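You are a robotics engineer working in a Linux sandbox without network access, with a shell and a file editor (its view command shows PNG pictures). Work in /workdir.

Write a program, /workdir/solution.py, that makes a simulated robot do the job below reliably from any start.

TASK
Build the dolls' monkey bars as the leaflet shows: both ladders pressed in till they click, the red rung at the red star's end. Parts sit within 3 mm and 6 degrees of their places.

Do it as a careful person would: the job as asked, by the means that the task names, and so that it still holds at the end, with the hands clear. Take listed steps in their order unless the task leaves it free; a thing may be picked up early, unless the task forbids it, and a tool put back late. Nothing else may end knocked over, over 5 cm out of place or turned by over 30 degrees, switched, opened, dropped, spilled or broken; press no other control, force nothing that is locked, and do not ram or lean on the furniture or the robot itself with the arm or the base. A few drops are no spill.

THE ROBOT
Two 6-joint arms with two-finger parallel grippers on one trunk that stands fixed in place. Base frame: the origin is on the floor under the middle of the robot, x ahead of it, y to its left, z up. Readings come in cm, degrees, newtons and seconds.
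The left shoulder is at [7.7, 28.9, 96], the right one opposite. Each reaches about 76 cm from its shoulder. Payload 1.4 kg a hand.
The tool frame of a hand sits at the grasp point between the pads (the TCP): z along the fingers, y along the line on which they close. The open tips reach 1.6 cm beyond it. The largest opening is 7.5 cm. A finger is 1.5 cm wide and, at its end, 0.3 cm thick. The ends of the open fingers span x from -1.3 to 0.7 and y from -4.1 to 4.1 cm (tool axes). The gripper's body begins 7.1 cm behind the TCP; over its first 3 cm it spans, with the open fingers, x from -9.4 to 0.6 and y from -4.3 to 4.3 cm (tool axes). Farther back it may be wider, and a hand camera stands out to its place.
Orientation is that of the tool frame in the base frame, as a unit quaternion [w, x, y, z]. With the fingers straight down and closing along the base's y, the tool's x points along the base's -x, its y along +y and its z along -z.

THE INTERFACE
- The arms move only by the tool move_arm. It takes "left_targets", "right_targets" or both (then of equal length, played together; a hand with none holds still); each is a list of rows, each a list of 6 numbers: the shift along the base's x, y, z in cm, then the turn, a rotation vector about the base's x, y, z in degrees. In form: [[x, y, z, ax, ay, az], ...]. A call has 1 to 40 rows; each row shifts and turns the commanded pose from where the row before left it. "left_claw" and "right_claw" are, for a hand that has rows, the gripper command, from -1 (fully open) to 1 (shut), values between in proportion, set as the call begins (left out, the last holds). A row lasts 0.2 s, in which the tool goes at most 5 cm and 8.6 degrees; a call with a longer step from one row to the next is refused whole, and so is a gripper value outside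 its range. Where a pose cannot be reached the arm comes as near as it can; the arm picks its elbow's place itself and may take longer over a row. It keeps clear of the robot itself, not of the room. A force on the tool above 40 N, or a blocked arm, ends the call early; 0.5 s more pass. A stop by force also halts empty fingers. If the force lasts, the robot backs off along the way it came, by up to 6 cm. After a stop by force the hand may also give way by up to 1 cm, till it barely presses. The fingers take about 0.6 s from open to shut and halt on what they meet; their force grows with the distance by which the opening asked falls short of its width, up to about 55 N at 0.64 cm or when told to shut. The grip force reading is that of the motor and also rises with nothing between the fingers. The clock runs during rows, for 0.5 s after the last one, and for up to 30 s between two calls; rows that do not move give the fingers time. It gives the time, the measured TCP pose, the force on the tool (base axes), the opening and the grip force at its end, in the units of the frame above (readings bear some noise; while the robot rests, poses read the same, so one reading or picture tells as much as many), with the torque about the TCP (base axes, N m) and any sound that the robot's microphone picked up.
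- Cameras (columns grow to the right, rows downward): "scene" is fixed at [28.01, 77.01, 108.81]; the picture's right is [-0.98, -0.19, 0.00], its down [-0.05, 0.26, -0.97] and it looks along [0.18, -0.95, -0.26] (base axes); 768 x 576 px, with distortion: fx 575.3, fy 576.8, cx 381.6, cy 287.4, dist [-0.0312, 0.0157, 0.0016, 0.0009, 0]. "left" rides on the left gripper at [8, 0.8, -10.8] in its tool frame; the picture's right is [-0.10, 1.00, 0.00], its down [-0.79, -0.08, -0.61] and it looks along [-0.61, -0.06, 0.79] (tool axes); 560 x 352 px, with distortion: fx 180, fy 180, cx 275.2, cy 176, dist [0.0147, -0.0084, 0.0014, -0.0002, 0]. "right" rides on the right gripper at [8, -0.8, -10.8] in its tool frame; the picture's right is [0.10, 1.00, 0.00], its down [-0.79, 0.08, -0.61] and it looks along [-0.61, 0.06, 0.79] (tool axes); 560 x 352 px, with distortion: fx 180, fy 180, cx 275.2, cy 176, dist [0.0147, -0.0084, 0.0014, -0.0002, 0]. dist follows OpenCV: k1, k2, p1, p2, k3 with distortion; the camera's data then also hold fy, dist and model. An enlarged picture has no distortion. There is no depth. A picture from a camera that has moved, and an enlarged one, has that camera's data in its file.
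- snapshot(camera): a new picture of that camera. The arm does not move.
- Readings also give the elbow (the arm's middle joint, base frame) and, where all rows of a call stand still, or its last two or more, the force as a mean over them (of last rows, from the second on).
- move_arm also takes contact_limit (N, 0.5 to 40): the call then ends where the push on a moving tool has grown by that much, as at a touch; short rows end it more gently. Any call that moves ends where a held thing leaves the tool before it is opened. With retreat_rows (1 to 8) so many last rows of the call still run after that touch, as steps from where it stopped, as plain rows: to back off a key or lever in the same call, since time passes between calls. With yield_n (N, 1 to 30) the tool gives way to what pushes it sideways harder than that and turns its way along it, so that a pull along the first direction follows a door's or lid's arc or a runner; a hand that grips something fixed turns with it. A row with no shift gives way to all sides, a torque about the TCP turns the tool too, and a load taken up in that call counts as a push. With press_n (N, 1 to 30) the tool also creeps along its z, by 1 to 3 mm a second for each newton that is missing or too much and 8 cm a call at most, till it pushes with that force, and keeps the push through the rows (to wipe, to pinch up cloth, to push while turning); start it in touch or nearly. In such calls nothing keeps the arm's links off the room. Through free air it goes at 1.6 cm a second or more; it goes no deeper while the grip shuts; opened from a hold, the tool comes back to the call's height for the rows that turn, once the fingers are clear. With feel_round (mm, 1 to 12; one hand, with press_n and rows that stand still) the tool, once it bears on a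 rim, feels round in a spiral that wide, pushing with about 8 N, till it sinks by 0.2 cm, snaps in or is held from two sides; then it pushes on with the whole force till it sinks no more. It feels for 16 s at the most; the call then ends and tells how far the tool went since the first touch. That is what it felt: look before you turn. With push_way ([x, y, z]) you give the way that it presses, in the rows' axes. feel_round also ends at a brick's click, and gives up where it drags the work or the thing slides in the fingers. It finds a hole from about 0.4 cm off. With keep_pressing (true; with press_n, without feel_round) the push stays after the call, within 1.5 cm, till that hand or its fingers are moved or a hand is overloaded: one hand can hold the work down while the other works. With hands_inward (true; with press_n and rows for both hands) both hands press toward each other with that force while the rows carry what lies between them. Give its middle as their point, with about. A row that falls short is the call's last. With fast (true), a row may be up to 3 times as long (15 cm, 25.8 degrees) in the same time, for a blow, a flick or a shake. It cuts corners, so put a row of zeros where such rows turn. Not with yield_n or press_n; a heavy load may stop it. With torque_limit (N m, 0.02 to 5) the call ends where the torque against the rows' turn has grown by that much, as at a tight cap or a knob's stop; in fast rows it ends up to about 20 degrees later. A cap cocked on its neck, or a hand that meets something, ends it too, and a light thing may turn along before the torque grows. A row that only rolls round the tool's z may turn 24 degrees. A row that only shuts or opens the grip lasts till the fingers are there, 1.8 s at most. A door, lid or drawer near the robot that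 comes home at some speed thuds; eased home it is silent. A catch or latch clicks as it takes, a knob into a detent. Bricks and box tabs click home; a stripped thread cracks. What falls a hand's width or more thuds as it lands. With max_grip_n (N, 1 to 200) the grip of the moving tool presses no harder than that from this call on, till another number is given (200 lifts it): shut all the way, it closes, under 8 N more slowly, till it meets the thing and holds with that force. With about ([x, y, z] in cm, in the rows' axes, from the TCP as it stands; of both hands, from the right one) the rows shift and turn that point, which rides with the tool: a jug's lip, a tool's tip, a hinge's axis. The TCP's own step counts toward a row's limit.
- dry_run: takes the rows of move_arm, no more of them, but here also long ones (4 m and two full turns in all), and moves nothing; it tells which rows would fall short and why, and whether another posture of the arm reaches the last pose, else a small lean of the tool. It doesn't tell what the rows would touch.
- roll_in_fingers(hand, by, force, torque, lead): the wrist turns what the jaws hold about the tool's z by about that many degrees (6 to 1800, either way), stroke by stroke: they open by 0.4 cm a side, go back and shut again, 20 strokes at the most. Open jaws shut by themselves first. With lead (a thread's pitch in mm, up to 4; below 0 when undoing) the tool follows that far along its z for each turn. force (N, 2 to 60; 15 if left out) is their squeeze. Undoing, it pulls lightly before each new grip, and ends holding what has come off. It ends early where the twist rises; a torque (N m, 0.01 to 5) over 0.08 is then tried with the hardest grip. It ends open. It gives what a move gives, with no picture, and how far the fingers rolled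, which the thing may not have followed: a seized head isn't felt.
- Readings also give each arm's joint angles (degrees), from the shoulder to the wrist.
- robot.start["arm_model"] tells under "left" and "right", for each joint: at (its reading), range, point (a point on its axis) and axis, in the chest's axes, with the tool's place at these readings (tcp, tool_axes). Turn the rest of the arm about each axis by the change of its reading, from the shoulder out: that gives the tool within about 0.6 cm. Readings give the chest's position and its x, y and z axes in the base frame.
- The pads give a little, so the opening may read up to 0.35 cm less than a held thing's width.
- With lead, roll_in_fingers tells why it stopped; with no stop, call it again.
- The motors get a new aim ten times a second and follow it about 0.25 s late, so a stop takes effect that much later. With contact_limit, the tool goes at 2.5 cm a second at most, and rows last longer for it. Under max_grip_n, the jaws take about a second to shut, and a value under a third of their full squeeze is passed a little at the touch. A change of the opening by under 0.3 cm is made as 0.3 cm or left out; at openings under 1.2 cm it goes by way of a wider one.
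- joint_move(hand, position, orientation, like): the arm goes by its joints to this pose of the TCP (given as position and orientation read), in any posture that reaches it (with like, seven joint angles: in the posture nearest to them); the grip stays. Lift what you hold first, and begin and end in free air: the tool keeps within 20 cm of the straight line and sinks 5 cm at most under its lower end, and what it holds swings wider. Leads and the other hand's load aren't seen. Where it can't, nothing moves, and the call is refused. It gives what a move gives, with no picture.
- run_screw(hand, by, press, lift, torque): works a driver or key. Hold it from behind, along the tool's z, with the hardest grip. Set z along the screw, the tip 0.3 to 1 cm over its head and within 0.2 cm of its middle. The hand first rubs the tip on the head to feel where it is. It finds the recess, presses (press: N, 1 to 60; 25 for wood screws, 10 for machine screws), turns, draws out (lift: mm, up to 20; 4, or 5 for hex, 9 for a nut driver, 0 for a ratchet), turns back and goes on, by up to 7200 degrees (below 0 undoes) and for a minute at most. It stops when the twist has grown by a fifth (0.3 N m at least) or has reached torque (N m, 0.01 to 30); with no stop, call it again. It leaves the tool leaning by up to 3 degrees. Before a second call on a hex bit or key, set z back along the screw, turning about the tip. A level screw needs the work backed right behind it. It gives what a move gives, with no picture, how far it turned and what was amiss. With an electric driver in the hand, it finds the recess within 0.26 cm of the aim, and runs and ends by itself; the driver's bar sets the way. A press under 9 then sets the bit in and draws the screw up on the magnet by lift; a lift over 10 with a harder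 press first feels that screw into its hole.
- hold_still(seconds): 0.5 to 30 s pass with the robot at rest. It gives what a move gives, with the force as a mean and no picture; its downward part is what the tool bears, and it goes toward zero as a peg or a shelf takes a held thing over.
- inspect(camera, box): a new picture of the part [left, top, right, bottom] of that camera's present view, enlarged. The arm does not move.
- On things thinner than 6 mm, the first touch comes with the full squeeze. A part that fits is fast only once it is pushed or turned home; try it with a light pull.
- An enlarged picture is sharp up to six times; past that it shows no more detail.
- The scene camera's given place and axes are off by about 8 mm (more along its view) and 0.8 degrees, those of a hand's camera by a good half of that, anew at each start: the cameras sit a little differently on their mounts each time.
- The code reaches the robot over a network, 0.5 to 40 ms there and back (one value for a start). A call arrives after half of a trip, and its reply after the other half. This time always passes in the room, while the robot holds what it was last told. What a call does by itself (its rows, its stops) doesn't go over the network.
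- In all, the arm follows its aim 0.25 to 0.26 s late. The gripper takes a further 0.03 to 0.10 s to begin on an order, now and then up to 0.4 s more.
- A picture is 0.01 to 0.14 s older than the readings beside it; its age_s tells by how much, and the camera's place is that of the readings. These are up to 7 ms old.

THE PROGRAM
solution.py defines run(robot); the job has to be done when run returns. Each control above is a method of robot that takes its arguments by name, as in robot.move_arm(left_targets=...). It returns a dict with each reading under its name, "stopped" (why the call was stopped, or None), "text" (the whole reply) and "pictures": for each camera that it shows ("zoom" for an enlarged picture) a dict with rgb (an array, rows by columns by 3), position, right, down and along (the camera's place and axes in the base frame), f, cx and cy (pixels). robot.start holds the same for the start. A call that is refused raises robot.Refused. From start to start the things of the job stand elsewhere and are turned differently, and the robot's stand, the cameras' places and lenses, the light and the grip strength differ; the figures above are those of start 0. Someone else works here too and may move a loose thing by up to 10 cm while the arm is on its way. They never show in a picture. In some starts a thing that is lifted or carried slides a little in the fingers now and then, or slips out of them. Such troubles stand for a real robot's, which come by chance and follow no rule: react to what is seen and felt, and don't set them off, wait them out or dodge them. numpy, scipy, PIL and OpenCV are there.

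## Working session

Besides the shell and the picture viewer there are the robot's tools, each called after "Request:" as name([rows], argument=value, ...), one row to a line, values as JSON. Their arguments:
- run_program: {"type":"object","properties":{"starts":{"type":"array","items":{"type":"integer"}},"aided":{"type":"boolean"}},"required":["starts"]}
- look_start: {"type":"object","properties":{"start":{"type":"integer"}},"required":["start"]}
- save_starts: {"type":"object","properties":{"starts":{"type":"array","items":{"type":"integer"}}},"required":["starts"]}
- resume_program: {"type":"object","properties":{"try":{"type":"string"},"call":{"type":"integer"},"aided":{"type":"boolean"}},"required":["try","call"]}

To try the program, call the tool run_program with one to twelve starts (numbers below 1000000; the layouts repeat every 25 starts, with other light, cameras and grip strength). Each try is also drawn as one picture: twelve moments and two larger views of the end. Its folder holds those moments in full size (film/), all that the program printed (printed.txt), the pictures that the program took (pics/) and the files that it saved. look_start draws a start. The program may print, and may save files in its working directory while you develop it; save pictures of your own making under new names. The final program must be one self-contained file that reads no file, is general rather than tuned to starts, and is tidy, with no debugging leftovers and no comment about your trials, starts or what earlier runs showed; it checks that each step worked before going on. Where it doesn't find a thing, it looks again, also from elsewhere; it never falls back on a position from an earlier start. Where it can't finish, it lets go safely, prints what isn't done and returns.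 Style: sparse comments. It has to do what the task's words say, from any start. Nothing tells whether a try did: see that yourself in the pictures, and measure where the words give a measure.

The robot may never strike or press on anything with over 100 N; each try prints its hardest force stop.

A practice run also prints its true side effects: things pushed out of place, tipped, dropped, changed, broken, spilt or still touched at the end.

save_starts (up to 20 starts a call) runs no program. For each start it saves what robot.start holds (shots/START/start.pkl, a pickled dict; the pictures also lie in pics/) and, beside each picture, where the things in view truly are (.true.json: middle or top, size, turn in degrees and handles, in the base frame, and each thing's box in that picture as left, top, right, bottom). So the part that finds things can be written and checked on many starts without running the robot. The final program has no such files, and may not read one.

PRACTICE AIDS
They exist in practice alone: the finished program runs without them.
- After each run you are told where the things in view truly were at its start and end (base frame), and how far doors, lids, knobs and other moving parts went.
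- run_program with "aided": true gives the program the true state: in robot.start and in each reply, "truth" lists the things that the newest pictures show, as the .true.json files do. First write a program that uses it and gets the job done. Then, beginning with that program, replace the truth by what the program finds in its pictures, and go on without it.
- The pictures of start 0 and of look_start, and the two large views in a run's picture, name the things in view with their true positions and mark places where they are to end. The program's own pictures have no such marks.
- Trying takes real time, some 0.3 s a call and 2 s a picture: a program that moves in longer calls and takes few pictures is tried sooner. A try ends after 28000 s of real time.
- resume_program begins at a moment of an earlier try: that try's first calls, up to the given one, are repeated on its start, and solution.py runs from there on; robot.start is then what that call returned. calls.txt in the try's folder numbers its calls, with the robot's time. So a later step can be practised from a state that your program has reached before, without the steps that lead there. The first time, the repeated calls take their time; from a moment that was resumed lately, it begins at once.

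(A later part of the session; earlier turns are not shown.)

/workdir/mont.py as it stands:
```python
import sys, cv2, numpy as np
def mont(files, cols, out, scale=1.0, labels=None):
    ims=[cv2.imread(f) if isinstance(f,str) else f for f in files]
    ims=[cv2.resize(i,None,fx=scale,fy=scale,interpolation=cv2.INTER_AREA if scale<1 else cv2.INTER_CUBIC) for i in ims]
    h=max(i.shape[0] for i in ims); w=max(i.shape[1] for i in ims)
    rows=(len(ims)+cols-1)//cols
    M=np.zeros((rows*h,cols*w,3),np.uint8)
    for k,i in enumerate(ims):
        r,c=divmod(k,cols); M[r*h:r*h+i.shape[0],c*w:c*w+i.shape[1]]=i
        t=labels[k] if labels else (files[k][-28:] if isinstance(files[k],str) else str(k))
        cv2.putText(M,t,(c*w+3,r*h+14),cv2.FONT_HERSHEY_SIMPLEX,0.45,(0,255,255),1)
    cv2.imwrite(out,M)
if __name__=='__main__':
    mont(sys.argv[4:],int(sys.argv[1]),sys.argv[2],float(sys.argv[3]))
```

```bash
cd /workdir; cat > geo0.py <<'E'
import pickle, numpy as np, cv2, json
np.set_printoptions(precision=3,suppress=True,linewidth=160)
from scipy.spatial.transform import Rotation as Rot
for s in (0,5,8):
  d=pickle.load(open(f'shots/{s}/start.pkl','rb'))
  for h in ('left','right'):
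    m=d['arm_model'][h]; P=np.array(m['point']);A=np.array(m['axis']);q=np.radians(m['at'])
    T=np.array(m['tcp']);R=np.array(m['tool_axes']).T
    # take back to zero
    for i in range(7):
        if i==2: continue
        r=Rot.from_rotvec(-A[i]/np.linalg.norm(A[i])*(q[i]-(np.pi/2 if i==5 else 0))).as_matrix()
        for j in range(i+1,7):
            P[j]=P[i]+r@(P[j]-P[i]);A[j]=r@A[j]
        T=P[i]+r@(T-P[i]);R=r@R
    if s==0: print(h,'\n',P,'\n',A,'\n',T,'\n',R)
    else: print(h,P[[3,4,5,6]].ravel(),T)
def rays(p,uv):
    K=np.array([[p['f'],0,p['cx']],[0,p.get('fy',p['f']),p['cy']],[0,0,1]])
    n=cv2.undistortPoints(np.array(uv,float).reshape(-1,1,2),K,np.array(p['dist'])).reshape(-1,2)
    return n[:,:1]*p['right']+n[:,1:]*p['down']+p['along']
for s in range(40):
    d=pickle.load(open(f'shots/{s}/start.pkl','rb'));p=d['pictures']['scene']
    xs,ys=np.meshgrid(np.arange(25,80,0.25),np.arange(-35,35,0.25))
    X=np.stack([xs,ys,0*xs+75.2],-1)-p['position']
    u=X@p['right']/(X@p['along'])*p['f']+p['cx'];v=X@p['down']/(X@p['along'])*p['f']+p['cy']
    im=cv2.remap(p['rgb'],u.astype('f4'),v.astype('f4'),cv2.INTER_LINEAR)
    hsv=cv2.cvtColor(im,cv2.COLOR_RGB2HSV)
    m=((hsv[...,0]>10)&(hsv[...,0]<30)&(hsv[...,1]>65)).astype('u1')
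    n,l,st,c=cv2.connectedComponentsWithStats(m);k=1+st[1:,4].argmax()
    r=cv2.minAreaRect(np.stack([xs[l==k],ys[l==k]],-1).astype('f4'))
    a=r[2] if r[1][0]>r[1][1] else r[2]+90
    print(s,np.round(r[0],1),np.round(sorted(r[1]),1),round(a%180))
E
python3 geo0.py
```

```text
left 
 [[ 6.    30.    -4.09 ]
 [ 8.    29.996 -0.   ]
 [ 8.    29.996 -0.   ]
 [ 7.996 29.998 26.399]
 [ 1.99  29.996 50.898]
 [-1.964 29.998 58.302]
 [ 1.986 30.006 61.828]] 
 [[ 0.  0. -1.]
 [-0.  1.  0.]
 [ 0.  0.  0.]
 [-0.  1.  0.]
 [-0.  1.  0.]
 [-1. -0. -0.]
 [ 0. -0. -1.]] 
 [ 6.388 30.005 74.928] 
 [[ 1. -0. -0.]
 [ 0.  1.  0.]
 [ 0. -0.  1.]]
right 
 [[  6.    -30.     -4.09 ]
 [  8.001 -29.999   0.   ]
 [  8.001 -29.999   0.   ]
 [  7.998 -29.998  26.401]
 [  2.    -29.994  50.905]
 [ -1.953 -29.998  58.305]
 [  2.    -29.999  61.835]] 
 [[ 0.  0.  1.]
 [-0.  1.  0.]
 [ 0.  0.  0.]
 [-0.  1. -0.]
 [-0.  1. -0.]
 [ 1.  0.  0.]
 [-0.  0.  1.]] 
 [  6.395 -30.002  74.93 ] 
 [[ 1. -0. -0.]
 [ 0.  1.  0.]
 [ 0.  0.  1.]]
left [ 8.002 29.993 26.403  2.007 30.    50.903 -1.943 29.995 58.296  2.008 30.002 61.833] [ 6.407 30.006 74.927]
right [  7.997 -29.993  26.398   1.993 -29.999  50.896  -1.959 -29.999  58.302   1.986 -30.003  61.827] [  6.394 -30.004  74.927]
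left [ 8.002 29.999 26.402  2.003 30.001 50.899 -1.952 30.005 58.299  2.008 30.002 61.829] [ 6.41  29.997 74.925]
right [  7.997 -29.991  26.4     1.997 -29.992  50.901  -1.957 -29.999  58.298   1.991 -29.999  61.831] [  6.399 -29.993  74.926]
0 [58.8 -2.1] [12.3 31.7] 91
1 [57.6 -2.3] [11.9 29.7] 92
2 [57.1 -4.2] [11.  27.2] 91
3 [53.8  2.2] [11.5 27.5] 90
4 [57.2 -4.9] [13.  33.2] 90
5 [57.7  0.6] [12.6 29.5] 92
6 [ 74.6 -25.2] [10.2 19.5] 90
7 [53.3  2. ] [15.  29.5] 95
8 [57.2 -5.1] [12.  28.2] 90
9 [56.2  0. ] [11.5 28.5] 90
10 [54.4  0.2] [13.2 29.5] 90
11 [56.9 -1.1] [12.2 29.2] 90
12 [57.2  2.1] [11.7 27.9] 91
13 [54.4  5. ] [11.3 30.6] 97
14 [56.9 -1.9] [12.2 30.8] 90
15 [57.4 -1.5] [12.8 32.5] 90
16 [55.   0.3] [23.3 27. ] 87
17 [54.5  2. ] [12. 28.] 90
18 [54.2  4.4] [12.  27.2] 90
19 [ 57.1 -10.9] [12.1 28.3] 89
20 [56.6  0.3] [11.9 28.3] 89
21 [55.4 -2.9] [12.2 28.7] 90
22 [ 63.1 -19. ] [14.5 30.9] 92
23 [59.   1.2] [10.9 28.7] 97
24 [57.9  2.3] [12.2 30. ] 91
25 [55.8  0.5] [11.5 29.5] 90
26 [56.4  2.2] [10.8 27. ] 90
27 [55.9  1. ] [11.7 28. ] 90
28 [55.5  1.4] [12.  28.2] 90
29 [57.   4.4] [11.5 27.2] 90
30 [57.4  1.1] [14.8 32.8] 90
31 [ 75.6 -13.9] [10.6 10.9] 43
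32 [58.5  0. ] [12.4 29.1] 91
33 [58.4 -3.5] [12.7 29. ] 90
34 [56.8  1.1] [11.5 28.2] 90
35 [57.5 -1.5] [13. 30.] 90
36 [53.2  1.1] [14.  28.2] 90
37 [71.6 -6.6] [16.2 56.7] 90
38 [57.6 -0.5] [11.8 29. ] 90
39 [53.9  0.2] [12.2 29.5] 90
```

```bash
mkdir -p /workdir/src /workdir/exp; cd /workdir; cat > src/a_kin.py <<'E'
"""Builds the dolls' monkey bars: two ladders, two rails and five rungs."""
import itertools
import math

import cv2
import numpy as np
from scipy import ndimage
from scipy.spatial.transform import Rotation

EX, EY, EZ = np.eye(3)
HANDS = ('left', 'right')


# ---------------------------------------------------------------- geometry (cm, degrees)

def unit(v):
    return v / (np.linalg.norm(v, axis=-1, keepdims=True) + 1e-12)


def rot(vector):
    return cv2.Rodrigues(np.radians(np.asarray(vector, float)))[0]


def rotvec(R):
    return Rotation.from_matrix(R[:3, :3]).as_rotvec(degrees=True)


def pose(p=(0, 0, 0), R=None):
    T = np.eye(4)
    T[:3, 3] = p
    if R is not None:
        T[:3, :3] = R
    return T


def turn(x=0.0, y=0.0, z=0.0):
    return pose(R=rot([x, y, z]))


def shift(x=0.0, y=0.0, z=0.0):
    return pose((x, y, z))


def inv(T):
    return pose(-T[:3, :3].T @ T[:3, 3], T[:3, :3].T)


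def apply(T, points):
    return np.asarray(points) @ T[:3, :3].T + T[:3, 3]


def gap(A, B):
    """Shift and turn, in the common frame, that take pose A to pose B."""
    return np.r_[B[:3, 3] - A[:3, 3], rotvec(B[:3, :3] @ A[:3, :3].T)]


def moved(T, step):
    return pose(T[:3, 3] + step[:3], rot(step[3:]) @ T[:3, :3] if len(step) > 3 else T[:3, :3])


def apart(A, B):
    d = gap(A, B)
    return np.linalg.norm(d[:3]), np.linalg.norm(d[3:])


def angle(a, b):
    return math.degrees(math.acos(np.clip(unit(a) @ unit(b), -1, 1)))


def heading(v):
    return math.degrees(math.atan2(v[1], v[0]))


def tool_axes(fingers, closing):
    z = unit(np.asarray(fingers, float))
    y = unit(closing - z * (z @ closing))
    return np.column_stack([np.cross(y, z), y, z])


def reaching(p, bearing=0.0, lean=0.0):
    """Tool pose with the fingers leaning from straight down toward a bearing."""
    return pose(p, rot([0, 0, bearing]) @ rot([0, 180 - lean, 0]))


# ---------------------------------------------------------------- the arms

UPPER_ARM, FOREARM, WRIST, HAND_LENGTH, TCP_OFFSET = 26.4, (-6.0, 24.5), 7.4, 16.63, 4.4
FOREARM_LENGTH = math.hypot(*FOREARM)
JOINT_LOW = np.array([-148, -88, 16, -88, -88, -118.0])
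JOINT_HIGH = np.array([173, 118, 175, 88, 88, 118.0])


class Kinematics:
    """Joints: swing, shoulder, elbow, wrist pitch, wrist yaw (0 straight), roll; right-handed for both arms."""

    def __init__(self, model, chest):
        self.foot = np.array([*model['point'][0][:2], 0.0]) + chest
        self.sign = float(np.sign(model['axis'][0][2]))

    def from_reading(self, q):
        return np.array([self.sign * q[0], q[1], q[3], q[4], self.sign * (q[5] - 90), self.sign * q[6]])

    def frames(self, q):
        shoulder = pose(self.foot) @ turn(z=q[0]) @ shift(x=2) @ turn(y=q[1])
        elbow = shoulder @ shift(z=UPPER_ARM) @ turn(y=q[2])
        pitch = elbow @ shift(FOREARM[0], 0, FOREARM[1]) @ turn(y=q[3])
        yaw = pitch @ shift(z=WRIST) @ turn(x=q[4])
        return shoulder, elbow, pitch, yaw, yaw @ turn(z=q[5]) @ shift(TCP_OFFSET, 0, HAND_LENGTH)

    def forward(self, q):
        return self.frames(q)[-1]

    def inverse(self, T, margin=0.0):
        """Joints for a tool pose, or None where a joint comes within margin of its end."""
        x, z = T[:3, 0], T[:3, 2]
        p = T[:3, 3] - HAND_LENGTH * z - TCP_OFFSET * x - self.foot
        swing = math.atan2(p[1], p[0])
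        c, s = math.cos(swing), math.sin(swing)
        out, side = z[0] * c + z[1] * s, z[1] * c - z[0] * s
        pitch = math.atan2(out, z[2]) % (2 * math.pi)
        r = math.hypot(p[0], p[1]) - 2 - WRIST * math.sin(pitch)
        h = p[2] - WRIST * math.cos(pitch)
        bend = (r * r + h * h - UPPER_ARM ** 2 - FOREARM_LENGTH ** 2) / (2 * UPPER_ARM * FOREARM_LENGTH)
        if abs(bend) >= 1:
            return None
        bend = math.acos(bend)
        shoulder = math.atan2(r, h) - math.atan2(FOREARM_LENGTH * math.sin(bend),
                                                 UPPER_ARM + FOREARM_LENGTH * math.cos(bend))
        elbow = bend - math.atan2(*FOREARM)
        axis = np.array([math.cos(pitch) * c, math.cos(pitch) * s, -math.sin(pitch)])
        roll = math.atan2(-axis @ T[:3, 1], axis @ x)
        q = np.degrees([swing, shoulder, elbow, pitch - shoulder - elbow, -math.asin(np.clip(side, -1, 1)), roll])
        return q if np.all(q >= JOINT_LOW + margin) and np.all(q <= JOINT_HIGH - margin) else None
E
cat > exp/base.py <<'E'

import pickle
class Dev:
    def __init__(s, robot):
        s.r=robot; s.last=robot.start; s.log=[]
        s.k={h:Kinematics(robot.start['arm_model'][h],np.array([0,0,96.])) for h in HANDS}
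        s.cmd={h:s.T(h) for h in HANDS}
    def T(s,h):
        w,x,y,z=s.last[h+'_orientation']
        return pose(s.last[h+'_position'],Rotation.from_quat([x,y,z,w]).as_matrix())
    def q(s,h): return s.k[h].from_reading(s.last[h+'_joint angles'])
    def rows(s,h,Ts,**kw):
        rows=[];c=s.cmd[h]
        for T in Ts: rows.append(gap(c,T).tolist());c=T
        for i in range(0,len(rows),40):
            s.last=s.r.move_arm(**{h+'_targets':rows[i:i+40]},**kw)
            if s.last['stopped']:
                print('STOP',s.last['stopped']); c=s.T(h); break
        s.cmd[h]=c
    def line(s,h,T,step=3,**kw):
        d=gap(s.cmd[h],T);n=max(1,math.ceil(np.linalg.norm(d[:3])/step),math.ceil(np.linalg.norm(d[3:])/6))
        s.rows(h,[moved(s.cmd[h],d*(i+1)/n) for i in range(n)],**kw)
    def joint(s,h,T,**kw):
        k=s.k[h];a=k.inverse(s.cmd[h]);b=k.inverse(T)
        if a is None: a=s.q(h)
        if b is None: print('unreachable',T[:3,3]); return False
        n=1
        while True:
            Ts=[s.cmd[h]]+[k.forward(a+(b-a)*(i+1)/n) for i in range(n)]
            d=np.array([apart(p,q) for p,q in zip(Ts,Ts[1:])])
            if d[:,0].max()<4 and d[:,1].max()<8: break
            n+=1
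        s.rows(h,Ts[1:],**kw); return True
    def shot(s,cam,box=None,tag=None):
        p=s.r.snapshot(camera=cam)['pictures'][cam] if box is None else s.r.inspect(camera=cam,box=[int(b) for b in box])['pictures']['zoom']
        s.log.append(dict(cam=cam,tag=tag,pic=p,read={k:v for k,v in s.last.items() if k not in('pictures','text')},cmd={h:s.cmd[h].copy() for h in HANDS}))
        return p
    def zoom_on(s,cam,P,size,tag=None):
        if cam=='scene': p=s.r.start['pictures']['scene'];C=p['position'];R=np.array([p['right'],p['down'],p['along']]);W,H=768,576
        else:
            p=s.r.start['pictures'][cam];W,H=560,352
            w,x,y,z=s.r.start[cam+'_orientation'];T0=pose(s.r.start[cam+'_position'],Rotation.from_quat([x,y,z,w]).as_matrix())
            M=s.T(cam)@inv(T0)@pose(p['position'],np.array([p['right'],p['down'],p['along']]).T);C=M[:3,3];R=M[:3,:3].T
        X=R@(np.array(P)-C);u=X[0]/X[2]*p['f']+p['cx'];v=X[1]/X[2]*p['f']+p['cy'];w=min(W/2,size/2/X[2]*p['f']);hh=w*H/W
        u=np.clip(u,w,W-w);v=np.clip(v,hh,H-hh)
        return s.shot(cam,[u-w,v-hh,u+w,v+hh],tag)
    def save(s,name='log.pkl'): pickle.dump(s.log,open(name,'wb'))
np.set_printoptions(precision=2,suppress=True,linewidth=170)
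E
cat > t.py <<'E'
exec(open('src/a_kin.py').read())
import pickle
np.set_printoptions(precision=2,suppress=True,linewidth=170)
d=pickle.load(open('shots/0/start.pkl','rb'))
K={h:Kinematics(d['arm_model'][h],np.array([0,0,96.])) for h in HANDS}
for h in HANDS:
    q=K[h].from_reading(d['arm_model'][h]['at']);T=K[h].forward(q);print(q,T[:3,3],d[h+'_position'],K[h].inverse(T))
q=np.array([10,30,60,20,40,-70.]);print(K['left'].inverse(K['left'].forward(q)))
for bx,by in((56.5,0),(61.5,0),(56.5,-10)):
  print(bx,by)
  for lean in (45,60,75,90):
    for z in (82,88):
      print(' ladder far',lean,z,K['left'].inverse(reaching((bx-3,by-10.2,z),0,lean)),'mid',K['left'].inverse(reaching((bx,by-10.2,z),0,lean)))
  for y in (-1.7,-5.1): print(' rail',y,K['right'].inverse(reaching((bx+3,by+y,91.5),0,46)))
  for y in (0,6.8): print(' rung',y,K['right'].inverse(reaching((bx,by+y,92),0,46)))
E
python3 t.py
```

```text
[-34.29  21.1   83.31  75.39   0.28 -34.03] [31.97  9.21 96.31] [31.97, 9.24, 96.32] [-34.29  21.1   83.31  75.39   0.28 -34.03]
[-44.03   4.51 103.95  71.1    0.17 -43.88] [ 22.7  -50.46  96.21] [22.71, -50.45, 96.21] [-44.03   4.51 103.95  71.1    0.17 -43.88]
[ 10.  30.  60.  20.  40. -70.]
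56.5 0
 ladder far 45 82 [-45.98  68.71  41.06  35.44 -30.56 -36.19] mid None
 ladder far 45 88 [-45.98  69.54  25.73  49.93 -30.56 -36.19] mid None
 ladder far 60 82 [-48.71  59.99  67.63   3.56 -40.6  -29.66] mid [-46.39  65.28  57.36   7.29 -38.83 -27.69]
 ladder far 60 88 [-48.71  54.55  63.7   12.93 -40.6  -29.66] mid [-46.39  60.45  52.76  16.71 -38.83 -27.69]
 ladder far 75 82 [-50.98  60.67  80.94 -28.56 -48.63 -17.71] mid [-48.49  64.57  72.92 -25.48 -46.33 -16.3 ]
 ladder far 75 88 [-50.98  52.8   80.69 -20.44 -48.63 -17.71] mid [-48.49  57.01  72.72 -17.72 -46.33 -16.3 ]
 ladder far 90 82 [-52.48  69.18  83.4  -62.58 -52.48   0.  ] mid [-49.88  72.25  75.91 -58.16 -49.88   0.  ]
 ladder far 90 88 [-52.48  59.34  86.99 -56.33 -52.48   0.  ] mid [-49.88  62.65  79.7  -52.34 -49.88   0.  ]
 rail -1.7 [32.4  51.73 53.31 33.8  22.67 23.79]
 rail -5.1 [29.18 46.1  63.58 28.21 20.53 21.2 ]
 rung 0 [35.8  47.13 60.21 32.63 24.88 26.61]
 rung 6.8 None
61.5 0
 ladder far 45 82 None mid None
 ladder far 45 88 None mid None
 ladder far 60 82 [-44.93  69.76  48.54  10.9  -37.71 -26.51] mid [-42.88  81.12  25.76  21.35 -36.1  -24.9 ]
 ladder far 60 88 [-44.93  65.63  42.88  20.69 -37.71 -26.51] mid None
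 ladder far 75 82 [-46.93  67.59  66.68 -22.85 -44.88 -15.48] mid [-44.73  73.11  55.26 -17.71 -42.83 -14.38]
 ladder far 75 88 [-46.93  60.23  66.51 -15.32 -44.88 -15.48] mid [-44.73  66.05  55.13 -10.52 -42.83 -14.38]
 ladder far 90 82 [-48.26  74.68  70.16 -54.84 -48.26   0.  ] mid [-45.96  79.15  59.89 -49.04 -45.96   0.  ]
 ladder far 90 88 [-48.26  65.19  74.16 -49.35 -48.26   0.  ] mid [-45.96  69.7   64.45 -44.15 -45.96   0.  ]
 rail -1.7 None
 rail -5.1 [26.66 62.92 32.56 41.73 18.83 19.23]
 rung 0 [32.78 64.43 28.12 46.41 22.92 24.1 ]
 rung 6.8 None
56.5 -10
 ladder far 45 82 None mid None
 ladder far 45 88 None mid None
 ladder far 60 82 None mid None
 ladder far 60 88 None mid None
 ladder far 75 82 [-57.02  85.69  27.56   2.95 -54.12 -21.74] mid None
 ladder far 75 88 [-57.02  79.92  25.65  10.63 -54.12 -21.74] mid None
 ladder far 90 82 [-58.41  89.03  38.21 -37.24 -58.41   0.  ] mid None
 ladder far 90 88 [-58.41  78.68  45.46 -34.14 -58.41   0.  ] mid [-55.99  87.6   26.92 -24.52 -55.99   0.  ]
 rail -1.7 [22.31 38.37 77.14 20.72 15.85 15.91]
 rail -5.1 [18.48 35.5  82.01 18.   13.18 13.07]
 rung 0 [25.68 33.51 83.74 19.73 18.16 18.47]
 rung 6.8 [32.79 41.87 69.54 27.55 22.93 24.11]
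```

```bash
cd /workdir; cat > exp/e1.py <<'E'
def run(robot):
    D=Dev(robot)
    def rep(h,tag):
        print(tag,'cmd-read',gap(D.T(h),D.cmd[h]),'q',D.q(h),'F',D.last[h+'_wrist_force'])
    B=(56.5,0,75.5)
    D.zoom_on('scene',B,36,'base')
    D.zoom_on('scene',(56.5,8,75.5),16,'base');D.zoom_on('scene',(56.5,-8,75.5),20,'base')
    D.zoom_on('scene',(63.9,25.4,82.6),28,'lad');D.zoom_on('scene',(63.9,25.4,87),14,'lad');D.zoom_on('scene',(63.9,25.4,77),16,'lad')
    D.zoom_on('scene',(35.9,15.1,75),24,'rail')
    views={'left':[((45,0,90),0,10),((53,8,84),0,25),((50,2,92),-30,20),((50,12,96),-60,30),((44,-2,84),0,45),((50,-6,95),0,60),((35,5,98),0,0)],
           'right':[((45,0,90),0,10),((53,-8,84),0,25),((50,-2,92),30,20),((50,-12,96),60,30),((44,2,84),0,45),((50,6,95),0,60),((50,-10,86),70,20),((54,0,90),0,46)]}
    for h in HANDS:
        for p,b,l in views[h]:
            if D.joint(h,reaching(p,b,l)):
                rep(h,'view');D.shot(h,tag='full');D.zoom_on(h,B,34,'base')
                if l<30: D.zoom_on(h,(56.5,10,76),12,'sock');D.zoom_on(h,(56.5,-10,76),12,'sock')
        if h=='left':
            for p,b,l in [((54,24,86),-30,45),((53,33,86),-60,30),((55,18,88),20,30)]:
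                D.joint(h,reaching((40,22,98),0,20))
                if D.joint(h,reaching(p,b,l)):
                    rep(h,'lad');D.shot(h,tag='full');D.zoom_on(h,(63.9,25.4,82.6),30,'lad');D.zoom_on(h,(62.2,22.5,76),10,'lad');D.zoom_on(h,(62.2,22.5,89),10,'lad')
            D.joint(h,reaching((40,22,98),0,20))
            for p,b,l in [((36,15,82),63,20),((38,15,84),0,-10)]:
                if D.joint(h,reaching(p,b,l)):
                    rep(h,'rail');D.shot(h,tag='full');D.zoom_on(h,(35.9,15.1,75),26,'rail');D.zoom_on(h,(35.9,15.1,75),9,'rail');D.zoom_on(h,(35.9+8,15.1-4,75),9,'rail');D.zoom_on(h,(35.9-8,15.1+4,75),9,'rail')
            D.joint(h,reaching((32,30,98),0,0))
    h='right'
    for ax,amt in ((0,.1),(1,.1),(2,.1),(3,.5),(4,.5),(5,.5)):
        T0=D.T(h)
        for sg in [1]*6+[-1]*10+[1]*4:
            d=np.zeros(6);d[ax]=sg*amt
            D.line(h,moved(D.cmd[h],d));print(ax,sg,gap(T0,D.T(h)),'err',gap(D.T(h),D.cmd[h]),D.last[h+'_wrist_force'])
    D.zoom_on('scene',D.T(h)[:3,3]+[-8,0,4],36,'hand')
    D.joint(h,reaching((50,-30,84),0,20));D.shot(h,tag='full');D.zoom_on(h,(55.6,-30.6,75.6),24,'rung');D.zoom_on(h,(55.6,-30.6,75.6),10,'rung')
    D.joint(h,reaching((52,-41,86),70,10));D.shot(h,tag='full');D.zoom_on(h,(54.1,-39.4,75.6),11,'rung')
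    D.save()
E
cat src/a_kin.py exp/base.py exp/e1.py > solution.py
```

```text
(no output)
```

Request:
run_program(starts=[0])

```text
start 0: the program ran to its end; ended at 141 s after 228 calls; force stops 0; side effects: none; picture: runs/005_start0/film.png
truly, at the start (base frame, cm): notched rail middle [35.9, 15.1, 74.9], turned -27.0 degrees; notched rail middle [29.8, -11.3, 74.9], turned -125.0 degrees; red rung middle [54.9, -34.9, 75.6], turned -100.0 degrees; orange rung middle [57.1, -22.0, 75.6], turned -100.0 degrees; yellow rung middle [54.1, -39.4, 75.6], turned -100.0 degrees; green rung middle [56.3, -26.3, 75.6], turned -100.0 degrees; blue rung middle [55.6, -30.7, 75.6], turned -100.0 degrees; end ladder middle [65.6, 28.4, 82.6], turned -120.0 degrees; end ladder middle [62.2, 22.5, 82.6], turned -120.0 degrees; ladder holder middle [63.9, 25.4, 74.9], turned -120.0 degrees; rung holder middle [55.6, -30.6, 75.0], turned -100.0 degrees
truly, at the end (base frame, cm): notched rail middle [35.9, 15.1, 74.9], turned -27.0 degrees; notched rail middle [29.8, -11.3, 74.9], turned -125.0 degrees; red rung middle [54.9, -34.9, 75.6], turned -100.0 degrees; orange rung middle [57.1, -22.0, 75.6], turned -100.0 degrees; yellow rung middle [54.1, -39.4, 75.6], turned -100.0 degrees; green rung middle [56.3, -26.3, 75.6], turned -100.0 degrees; blue rung middle [55.6, -30.7, 75.6], turned -100.0 degrees; end ladder middle [65.6, 28.4, 82.6], turned -120.0 degrees; end ladder middle [62.2, 22.5, 82.6], turned -120.0 degrees; rung holder middle [55.6, -30.6, 75.0], turned -100.0 degrees; tower roof middle [50.3, 53.5, 76.9], turned -93.0 degrees; monkey bars leaflet middle [77.9, -10.6, 87.3], turned -104.0 degrees; ladder holder middle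 [63.9, 25.4, 74.9], turned -120.0 degrees; tower post middle [62.0, 50.0, 79.2], turned -90.0 degrees; tower post middle [62.0, 56.0, 79.2], turned -90.0 degrees
0.05  0.11  0.87  0.16 -1.33  0.2 ] [1.8, 1.6, -0.2]
4 1 [-0.12 -0.1  -0.67  0.57 -0.51  0.12] err [ 0.05  0.11  0.86  0.16 -0.83  0.2 ] [2.4, 2.0, -0.5]
4 1 [-0.2  -0.17 -0.68  0.36 -0.26  0.03] err [ 0.13  0.18  0.87  0.37 -0.59  0.29] [-0.6, -0.9, -1.7]
4 1 [-0.13 -0.13 -0.39  0.63 -0.    0.27] err [ 0.06  0.14  0.58  0.11 -0.34  0.05] [-1.7, -2.0, -1.4]
4 1 [-0.13 -0.12 -0.37  0.63 -0.    0.27] err [0.06 0.13 0.56 0.11 0.16 0.04] [-1.5, -1.7, -1.4]
5 1 [ 0.07 -0.07  0.15 -0.04  0.11  0.11] err [-0.01  0.2   0.41  0.15  0.05  0.44] [-0.8, 1.2, -1.0]
5 1 [-0.02  0.08  0.1  -0.06  0.36  0.72] err [ 0.08  0.05  0.46  0.16 -0.2   0.32] [-0.6, -1.9, -1.0]
5 1 [-0.11  0.19  0.11 -0.22  0.62  1.4 ] err [ 0.17 -0.06  0.45  0.33 -0.46  0.14] [2.3, 2.4, -1.0]
5 1 [ 0.    0.16  0.03 -0.1   0.62  1.7 ] err [ 0.06 -0.03  0.53  0.21 -0.46  0.34] [2.1, 2.7, 0.6]
5 1 [-0.01  0.17  0.   -0.42  0.51  2.44] err [ 0.07 -0.04  0.56  0.53 -0.34  0.11] [3.3, 2.8, 0.3]
5 1 [-0.07  0.25 -0.03 -0.3   0.73  2.74] err [ 0.13 -0.12  0.59  0.41 -0.56  0.3 ] [4.6, 3.5, 0.3]
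5 -1 [-0.08  0.24 -0.06 -0.3   0.73  2.74] err [ 0.14 -0.11  0.62  0.41 -0.56 -0.2 ] [1.7, 1.9, -0.7]
5 -1 [-0.09  0.27 -0.06 -0.21  0.72  2.53] err [ 0.15 -0.14  0.62  0.32 -0.56 -0.48] [0.6, 0.3, -0.6]
5 -1 [-0.15  0.28 -0.09  0.06  0.87  1.89] err [ 0.21 -0.15  0.65  0.05 -0.72 -0.35] [-0.4, -0.7, -0.6]
5 -1 [-0.09  0.27  0.16  0.14  0.62  1.43] err [ 0.15 -0.14  0.4  -0.03 -0.46 -0.38] [-2.0, -1.0, -0.3]
5 -1 [-0.08  0.24  0.2   0.11  0.47  0.92] err [ 0.14 -0.11  0.36 -0.   -0.31 -0.37] [-1.2, -1.7, -0.8]
5 -1 [-0.06  0.22  0.2   0.11  0.47  0.92] err [ 0.12 -0.09  0.36 -0.   -0.31 -0.87] [-0.3, -0.5, -1.0]
5 -1 [-0.07  0.15  0.38  0.15  0.51 -0.06] err [ 0.13 -0.02  0.18 -0.05 -0.35 -0.39] [-3.0, -1.6, -1.6]
5 -1 [-0.01  0.11  0.46  0.27  0.15 -0.63] err [ 0.07  0.02  0.1  -0.16  0.01 -0.32] [1.3, 0.2, -0.5]
5 -1 [ 0.01  0.14  0.64  0.51  0.25 -0.9 ] err [ 0.05 -0.01 -0.08 -0.4  -0.09 -0.55] [-3.6, -3.2, -0.4]
5 -1 [ 0.03  0.08  0.79  0.27 -0.   -1.51] err [ 0.03  0.05 -0.23 -0.16  0.16 -0.45] [-3.2, -3.0, -0.9]
5 1 [ 0.17  0.    0.87  0.46 -0.26 -1.67] err [-0.11  0.13 -0.31 -0.35  0.42  0.22] [-0.6, -1.2, 0.6]
5 1 [ 0.11  0.11  0.87  0.58 -0.   -1.37] err [-0.05  0.02 -0.31 -0.48  0.16  0.42] [1.2, 0.3, -0.7]
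5 1 [ 0.09  0.09  0.87  0.16 -0.   -0.68] err [-0.03  0.04 -0.31 -0.06  0.16  0.22] [0.3, 0.2, 1.0]
5 1 [ 0.21  0.05  0.84  0.16 -0.26 -0.68] err [-0.15  0.08 -0.28 -0.06  0.41  0.72] [1.0, 0.8, 0.2]
```

```bash
cd /workdir; head -88 runs/005_start0/printed.txt | cut -c1-140 | sed 's/  */ /g'; ls runs/005_start0
```

```text
view cmd-read [ 0.09 -0.13 -0.39 0.45 0.1 0.15] q [-36.4 57.3 36. 78.3 -5.6 -35.8] F [-7.8, 5.3, -2.1]
view cmd-read [ 0.16 0.18 0.69 0.22 -0.76 0.05] q [-26.7 49.3 68.3 40.4 -10.5 -24.8] F [3.0, -1.3, 0.1]
view cmd-read [-0.09 -0.18 -0.35 0.32 0.28 -0.66] q [-32.3 53. 40.5 66.2 -1. -2.9] F [-6.8, 4.9, -3.0]
view cmd-read [ 0.03 -0. 0.53 -0.57 -0.57 -0.35] q [-18.8 32.5 69.7 55. 18.8 37. ] F [7.9, -3.0, 2.3]
view cmd-read [-0.06 0.14 -0.52 0.55 0.03 0.47] q [-47.4 34.9 97.9 12.5 -30.8 -37.2] F [-1.6, 3.8, 0.9]
view cmd-read [-0.02 -0.05 -0.33 0.83 -0.1 -0.05] q [-48.4 36.2 79. 15.7 -40.1 -30. ] F [-4.2, 5.9, -0.7]
view cmd-read [ 0.07 -0.07 0.73 -1.03 -0.57 0.46] q [-37. 35. 60.5 85.6 -0.4 -36.5] F [-3.5, 2.0, -3.5]
lad cmd-read [-0.05 0.15 -0.57 0.25 0.58 -0.24] q [ -2.6 26.4 107.9 3.4 18.9 19.9] F [-0.4, -0.5, 2.7]
lad cmd-read [ 0.3 -0. -0.22 -0.13 -0.25 -0.25] q [ 8.8 40.3 77.4 50.7 27.6 65.7] F [-6.9, -1.7, 0.2]
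lad cmd-read [ 0.23 -0.07 -0.26 0.04 -0.11 0.34] q [-16.8 39.1 75.7 40.3 -17.2 -32.6] F [-6.7, 2.4, -1.4]
rail cmd-read [-0.12 0.07 -0.38 0.5 0.4 0.24] q [-29.1 22.7 113.3 44.1 -19.7 -92. ] F [0.8, 0.4, 1.5]
rail cmd-read [ 0.05 0.04 -0.19 -0.11 0.6 0.01] q [-21.1 41. 83.1 64.8 3.2 -20.9] F [-2.8, 0.4, 0.5]
view cmd-read [ 0.01 -0.14 -0.44 -0.54 0.1 -0.39] q [36.6 58.5 33.5 79.5 5.6 35.8] F [-7.1, -6.1, -2.4]
view cmd-read [ 0.24 0.01 0.68 0.2 -0.87 0.16] q [26.6 49.2 68.5 40.6 10.8 24.7] F [7.0, 4.1, -0.5]
view cmd-read [-0.17 0.1 -0.32 -0.42 0.74 0.54] q [32.4 52.5 41.5 65.1 1.1 2.8] F [1.1, 1.7, -0.2]
view cmd-read [ 0.07 0. 0.58 0.64 -0.92 0.28] q [ 18.8 32.7 69.5 55.4 -18.8 -37. ] F [7.3, 3.0, 1.7]
view cmd-read [-0.17 -0.16 -0.71 -0.53 0.03 -0.22] q [47.3 34.9 97.3 13.2 30.9 37.4] F [0.2, 0.3, 2.2]
view cmd-read [ 0. -0.01 -0.38 -0.97 0.26 -0.16] q [48.4 36. 79.4 15. 39.9 29.8] F [-2.6, -4.4, -1.0]
view cmd-read [ 0. -0.08 -0.27 -0.17 0.56 0.02] q [ 23.2 44.2 69.5 51.7 -14.3 -45. ] F [-4.1, -1.3, -1.2]
view cmd-read [ 0.08 0.25 1. 0.6 -1.33 -0.24] q [37.2 43.5 72.6 25.7 25.4 27.9] F [-0.9, -1.5, -1.4]
0 1 [-0.04 0.07 0.03 0.11 0. 0.04] err [ 0.22 0.18 0.97 0.5 -1.33 -0.29] [1.2, 0.2, -1.8]
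0 1 [ 0.08 0.09 0.17 0.15 -0.26 -0.06] err [ 0.2 0.16 0.83 0.45 -1.08 -0.18] [-1.4, -1.3, -1.7]
0 1 [ 0.09 0.08 0.17 0.15 -0.26 -0.06] err [ 0.29 0.17 0.83 0.45 -1.08 -0.18] [-0.6, -0.8, -0.6]
0 1 [ 0.35 0.22 0.56 0.62 -0.72 0.01] err [ 0.13 0.03 0.44 -0.02 -0.61 -0.26] [-3.8, -3.4, -1.4]
0 1 [ 0.44 0.16 0.64 0.71 -0.87 -0.2 ] err [ 0.14 0.09 0.36 -0.11 -0.46 -0.04] [-5.0, -3.8, -0.8]
0 1 [ 0.61 0.31 1. 0.96 -1.23 -0.22] err [ 0.07 -0.06 0. -0.36 -0.1 -0.03] [-2.3, -2.2, -0.8]
0 -1 [ 0.6 0.32 1.01 1.03 -1.38 -0.07] err [-0.02 -0.07 -0.01 -0.42 0.05 -0.18] [-1.9, 0.6, -1.3]
0 -1 [ 0.56 0.4 1.03 1.03 -1.38 -0.07] err [-0.08 -0.15 -0.03 -0.42 0.05 -0.18] [1.4, 1.3, -0.1]
0 -1 [ 0.49 0.41 0.97 0.92 -1.23 -0.11] err [-0.11 -0.16 0.03 -0.32 -0.1 -0.13] [1.2, 1.7, 0.7]
0 -1 [ 0.45 0.41 0.93 0.92 -1.13 -0.11] err [-0.17 -0.16 0.07 -0.32 -0.2 -0.13] [2.4, 2.2, 0.8]
0 -1 [ 0.23 0.25 0.53 0.51 -0.72 -0.03] err [-0.05 0. 0.47 0.09 -0.61 -0.21] [1.9, 1.9, 0.1]
0 -1 [ 0.16 0.25 0.38 0.41 -0.51 -0.08] err [-0.08 0. 0.62 0.2 -0.82 -0.17] [3.7, 2.2, 0.8]
0 -1 [ 0.11 0.26 0.35 0.41 -0.47 -0.08] err [-0.13 -0.01 0.65 0.19 -0.87 -0.17] [3.4, 2.1, -0.3]
0 -1 [-0.13 0.14 0.1 0.11 -0.15 0.04] err [ 0.01 0.11 0.9 0.5 -1.18 -0.29] [1.8, 0.1, -1.0]
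0 -1 [-0.2 0.21 0.19 0.26 -0.26 -0.02] err [-0.02 0.04 0.81 0.35 -1.08 -0.23] [5.5, 5.1, -0.2]
0 -1 [-0.3 0.13 0.17 0.11 -0.11 0.04] err [-0.02 0.12 0.83 0.5 -1.23 -0.29] [2.8, 2.7, 0.6]
0 1 [-0.3 0.13 0.17 0.11 -0.11 0.04] err [ 0.08 0.12 0.83 0.5 -1.23 -0.29] [3.1, 2.7, 0.4]
0 1 [-0.29 0.12 0.16 0.11 -0.11 0.04] err [ 0.17 0.13 0.84 0.5 -1.23 -0.29] [2.8, 1.3, 0.3]
0 1 [-0.27 0.1 0.15 0.11 -0.11 0.04] err [ 0.25 0.15 0.85 0.5 -1.23 -0.29] [1.0, 0.1, -1.0]
0 1 [-0.24 0.07 0.17 0.15 -0.11 -0.06] err [ 0.32 0.18 0.83 0.45 -1.23 -0.18] [-0.7, -0.4, -1.3]
1 1 [ 0.1 0.11 0.21 0.26 -0.26 -0.02] err [ 0.22 0.17 0.62 0.19 -0.97 -0.17] [-1.5, -0.8, -0.7]
1 1 [ 0.22 0.21 0.43 0.47 -0.51 0.07] err [ 0.1 0.17 0.4 -0.02 -0.72 -0.26] [-1.8, -1.8, -0.6]
1 1 [ 0.17 0.3 0.46 0.51 -0.62 -0.03] err [ 0.15 0.18 0.37 -0.06 -0.61 -0.15] [-4.6, -4.7, -1.5]
1 1 [ 0.34 0.45 0.75 0.72 -0.87 0.05] err [-0.02 0.13 0.08 -0.27 -0.35 -0.24] [-2.9, -3.1, -0.6]
1 1 [ 0.3 0.52 0.77 0.72 -0.87 0.05] err [ 0.02 0.16 0.06 -0.27 -0.35 -0.24] [-1.8, -1.5, -0.8]
1 1 [ 0.39 0.74 1.15 0.98 -1.28 0.04] err [-0.07 0.04 -0.32 -0.53 0.05 -0.22] [-3.6, -2.6, -1.3]
1 -1 [ 0.41 0.71 1.16 0.98 -1.28 0.04] err [-0.09 -0.03 -0.33 -0.53 0.05 -0.22] [-1.3, -0.8, 0.6]
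1 -1 [ 0.42 0.7 1.17 1.02 -1.28 -0.07] err [-0.1 -0.12 -0.34 -0.57 0.05 -0.12] [0.7, 1.1, 0.2]
1 -1 [ 0.41 0.7 1.19 1.02 -1.28 -0.07] err [-0.09 -0.22 -0.36 -0.57 0.05 -0.12] [2.4, 1.8, 0.1]
1 -1 [ 0.38 0.46 0.96 0.87 -1.02 -0.01] err [-0.06 -0.08 -0.13 -0.42 -0.2 -0.18] [2.0, 1.1, -0.6]
1 -1 [ 0.32 0.34 0.74 0.56 -0.87 -0.14] err [ 0. -0.06 0.09 -0.11 -0.35 -0.04] [0.6, 0.7, 0.8]
1 -1 [ 0.28 0.3 0.64 0.45 -0.77 -0.18] err [ 0.04 -0.12 0.19 -0. -0.46 -0. ] [2.6, 2.0, 0.3]
1 -1 [ 0.2 0.26 0.51 0.45 -0.66 -0.18] err [ 0.12 -0.18 0.32 -0. -0.57 -0. ] [3.8, 2.7, -0.5]
1 -1 [ 0.21 0.2 0.48 0.34 -0.66 -0.23] err [ 0.11 -0.22 0.35 0.11 -0.57 0.04] [4.4, 4.6, 0.4]
1 -1 [ 0.08 0.07 0.17 0.19 -0.36 -0.17] err [ 0.24 -0.19 0.66 0.26 -0.87 -0.02] [1.6, 1.5, -0.3]
1 -1 [ 0.12 -0.04 0.16 0.13 -0.26 -0.32] err [ 0.2 -0.18 0.67 0.32 -0.97 0.13] [3.8, 3.3, 0.1]
1 1 [ 0.11 -0.03 0.14 0.19 -0.26 -0.17] err [ 0.21 -0.09 0.69 0.26 -0.97 -0.02] [1.8, 1.3, -0.2]
1 1 [ 0.09 0. 0.14 0.19 -0.26 -0.17] err [ 0.23 -0.02 0.69 0.26 -0.97 -0.02] [1.4, 1.1, 0.0]
1 1 [ 0.1 0. 0.13 0.19 -0.26 -0.17] err [ 0.22 0.08 0.7 0.26 -0.97 -0.02] [-0.7, -0.5, -1.5]
1 1 [ 0.05 0.08 0.18 0.19 -0.26 -0.17] err [ 0.27 0.1 0.65 0.26 -0.97 -0.02] [-2.2, -0.6, -0.7]
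2 1 [ 0.09 0.09 0.15 0.11 -0.26 0.04] err [ 0.18 0.01 0.6 0.15 -0.72 -0.06] [-2.8, -0.2, -1.2]
2 1 [ 0.1 0.08 0.16 0.11 -0.26 0.04] err [ 0.17 0.02 0.69 0.15 -0.72 -0.06] [-1.7, -0.8, -1.4]
2 1 [ 0.14 0.08 0.25 0.15 -0.41 -0.06] err [ 0.13 0.02 0.7 0.11 -0.57 0.04] [-1.5, -1.2, -1.8]
2 1 [ 0.19 0.13 0.36 0.21 -0.51 0.09] err [ 0.08 -0.03 0.69 0.04 -0.46 -0.11] [-1.3, -0.6, -1.4]
2 1 [ 0.16 0.1 0.35 0.26 -0.36 -0.02] err [ 0.11 0. 0.8 -0. -0.61 -0. ] [-0.2, -0.3, -0.8]
2 1 [ 0.16 0.08 0.39 0.11 -0.26 0.04] err [ 0.11 0.02 0.86 0.15 -0.72 -0.06] [-2.9, -2.5, -2.0]
2 -1 [ 0.17 0.1 0.45 0.11 -0.26 0.04] err [ 0.1 0. 0.7 0.15 -0.72 -0.06] [-0.9, -1.0, -1.1]
2 -1 [ 0.16 0.12 0.46 0.21 -0.36 0.09] err [ 0.11 -0.02 0.59 0.04 -0.61 -0.11] [0.6, -0.1, -0.6]
2 -1 [ 0.17 0.09 0.47 0.26 -0.36 -0.02] err [ 0.1 0.01 0.48 -0. -0.61 -0. ] [2.3, 1.6, -0.2]
2 -1 [ 0.18 0.07 0.41 0.15 -0.26 -0.06] err [ 0.09 0.03 0.44 0.11 -0.72 0.04] [-3.4, -2.2, -0.8]
2 -1 [ 0.16 0.13 0.46 0.26 -0.36 -0.02] err [ 0.11 -0.03 0.29 -0. -0.61 -0. ] [2.2, 2.7, 0.7]
2 -1 [ 0.21 0.08 0.42 0.26 -0.36 -0.02] err [ 0.06 0.02 0.23 -0. -0.61 -0. ] [-1.2, -1.3, 0.4]
2 -1 [ 0.2 0.16 0.46 0.26 -0.51 -0.02] err [ 0.07 -0.06 0.09 -0. -0.46 -0. ] [2.6, 1.7, 0.3]
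2 -1 [ 0.22 0.18 0.47 0.36 -0.51 0.03] err [ 0.05 -0.08 -0.02 -0.11 -0.46 -0.04] [2.4, 2.5, 0.3]
2 -1 [ 0.25 0.17 0.38 0.36 -0.51 0.03] err [ 0.02 -0.07 -0.03 -0.11 -0.46 -0.04] [2.2, 3.2, 0.6]
2 -1 [ 0.24 0.18 0.34 0.36 -0.51 0.03] err [ 0.03 -0.08 -0.09 -0.11 -0.46 -0.04] [3.4, 1.3, -0.2]
2 1 [ 0.24 0.11 0.3 0.3 -0.51 -0.12] err [ 0.03 -0.01 0.05 -0.04 -0.46 0.11] [0.3, 1.2, 0.1]
2 1 [ 0.23 0.12 0.28 0.3 -0.51 -0.12] err [ 0.04 -0.02 0.17 -0.04 -0.46 0.11] [-1.0, -1.6, -0.2]
2 1 [ 0.22 0.14 0.3 0.3 -0.51 -0.12] err [ 0.05 -0.04 0.25 -0.04 -0.46 0.11] [0.9, 0.4, 0.1]
2 1 [ 0.19 0.21 0.3 0.36 -0.51 0.03] err [ 0.08 -0.11 0.35 -0.11 -0.46 -0.04] [0.5, 0.2, -0.3]
3 1 [ 0.08 -0.04 -0.04 0.26 -0.15 -0.02] err [ 0. -0.07 0.39 0.14 -0.31 -0.03] [3.3, 2.6, 0.6]
3 1 [ 0.02 -0.08 -0.16 0.21 -0.11 0.09] err [ 0.06 -0.03 0.51 0.68 -0.35 -0.14] [2.4, 2.8, -0.4]
3 1 [-0.07 -0.08 -0.34 0.42 0.26 0.18] err [ 0.15 -0.03 0.69 0.97 -0.71 -0.23] [3.3, 2.3, -0.4]
3 1 [-0.11 -0.06 -0.42 1. 0.26 0.29] err [ 0.19 -0.05 0.77 0.9 -0.71 -0.35] [6.1, 5.0, 1.0]
3 1 [-0.14 0.01 -0.48 1.6 0.36 0.05] err [ 0.22 -0.12 0.83 0.8 -0.82 -0.12] [3.6, 3.1, 0.7]
3 1 [-0.14 0. -0.51 1.55 0.26 0.15] err [ 0.22 -0.11 0.86 1.34 -0.71 -0.22] [3.5, 2.8, 0.0]
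3 -1 [-0.14 0. -0.51 1.55 0.26 0.15] err [ 0.22 -0.11 0.86 0.84 -0.71 -0.22] [3.0, 2.6, 0.0]
3 -1 [-0.13 0.01 -0.5 1.55 0.26 0.15] err [ 0.21 -0.12 0.85 0.34 -0.71 -0.22] [3.6, 3.0, 0.8]
calls.txt
film
film.png
log.pkl
pics
printed.txt
solution.py
```

```bash
cd /workdir; cat > show.py <<'E'
import pickle,sys,cv2,numpy as np
from mont import mont
L=pickle.load(open(sys.argv[1],'rb'))
if len(sys.argv)==2:
    print(' '.join(f"{i}:{e['cam'][0]}-{e['tag']}" for i,e in enumerate(L)))
else:
    idx=[int(i) for i in sys.argv[4:]]
    mont([np.ascontiguousarray(L[i]['pic']['rgb'][...,::-1]) for i in idx],int(sys.argv[2]),'v/a.png',float(sys.argv[3]),[f"{i} {L[i]['cam']} {L[i]['tag']}" for i in idx])
E
python3 show.py runs/005_start0/log.pkl; python3 show.py runs/005_start0/log.pkl 3 1 7 8 9 11 12 13 19 21 25 29 30 31 32 34 35
```

```text
0:s-base 1:s-base 2:s-base 3:s-lad 4:s-lad 5:s-lad 6:s-rail 7:l-full 8:l-base 9:l-sock 10:l-sock 11:l-full 12:l-base 13:l-sock 14:l-sock 15:l-full 16:l-base 17:l-sock 18:l-sock 19:l-full 20:l-base 21:l-full 22:l-base 23:l-full 24:l-base 25:l-full 26:l-base 27:l-sock 28:l-sock 29:l-full 30:l-lad 31:l-lad 32:l-lad 33:l-full 34:l-lad 35:l-lad 36:l-lad 37:l-full 38:l-lad 39:l-lad 40:l-lad 41:l-full 42:l-rail 43:l-rail 44:l-rail 45:l-rail 46:l-full 47:l-rail 48:l-rail 49:l-rail 50:l-rail 51:r-full 52:r-base 53:r-sock 54:r-sock 55:r-full 56:r-base 57:r-sock 58:r-sock 59:r-full 60:r-base 61:r-sock 62:r-sock 63:r-full 64:r-base 65:r-full 66:r-base 67:r-full 68:r-base 69:r-full 70:r-base 71:r-sock 72:r-sock 73:r-full 74:r-base 75:s-hand 76:r-full 77:r-rung 78:r-rung 79:r-full 80:r-rung
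```

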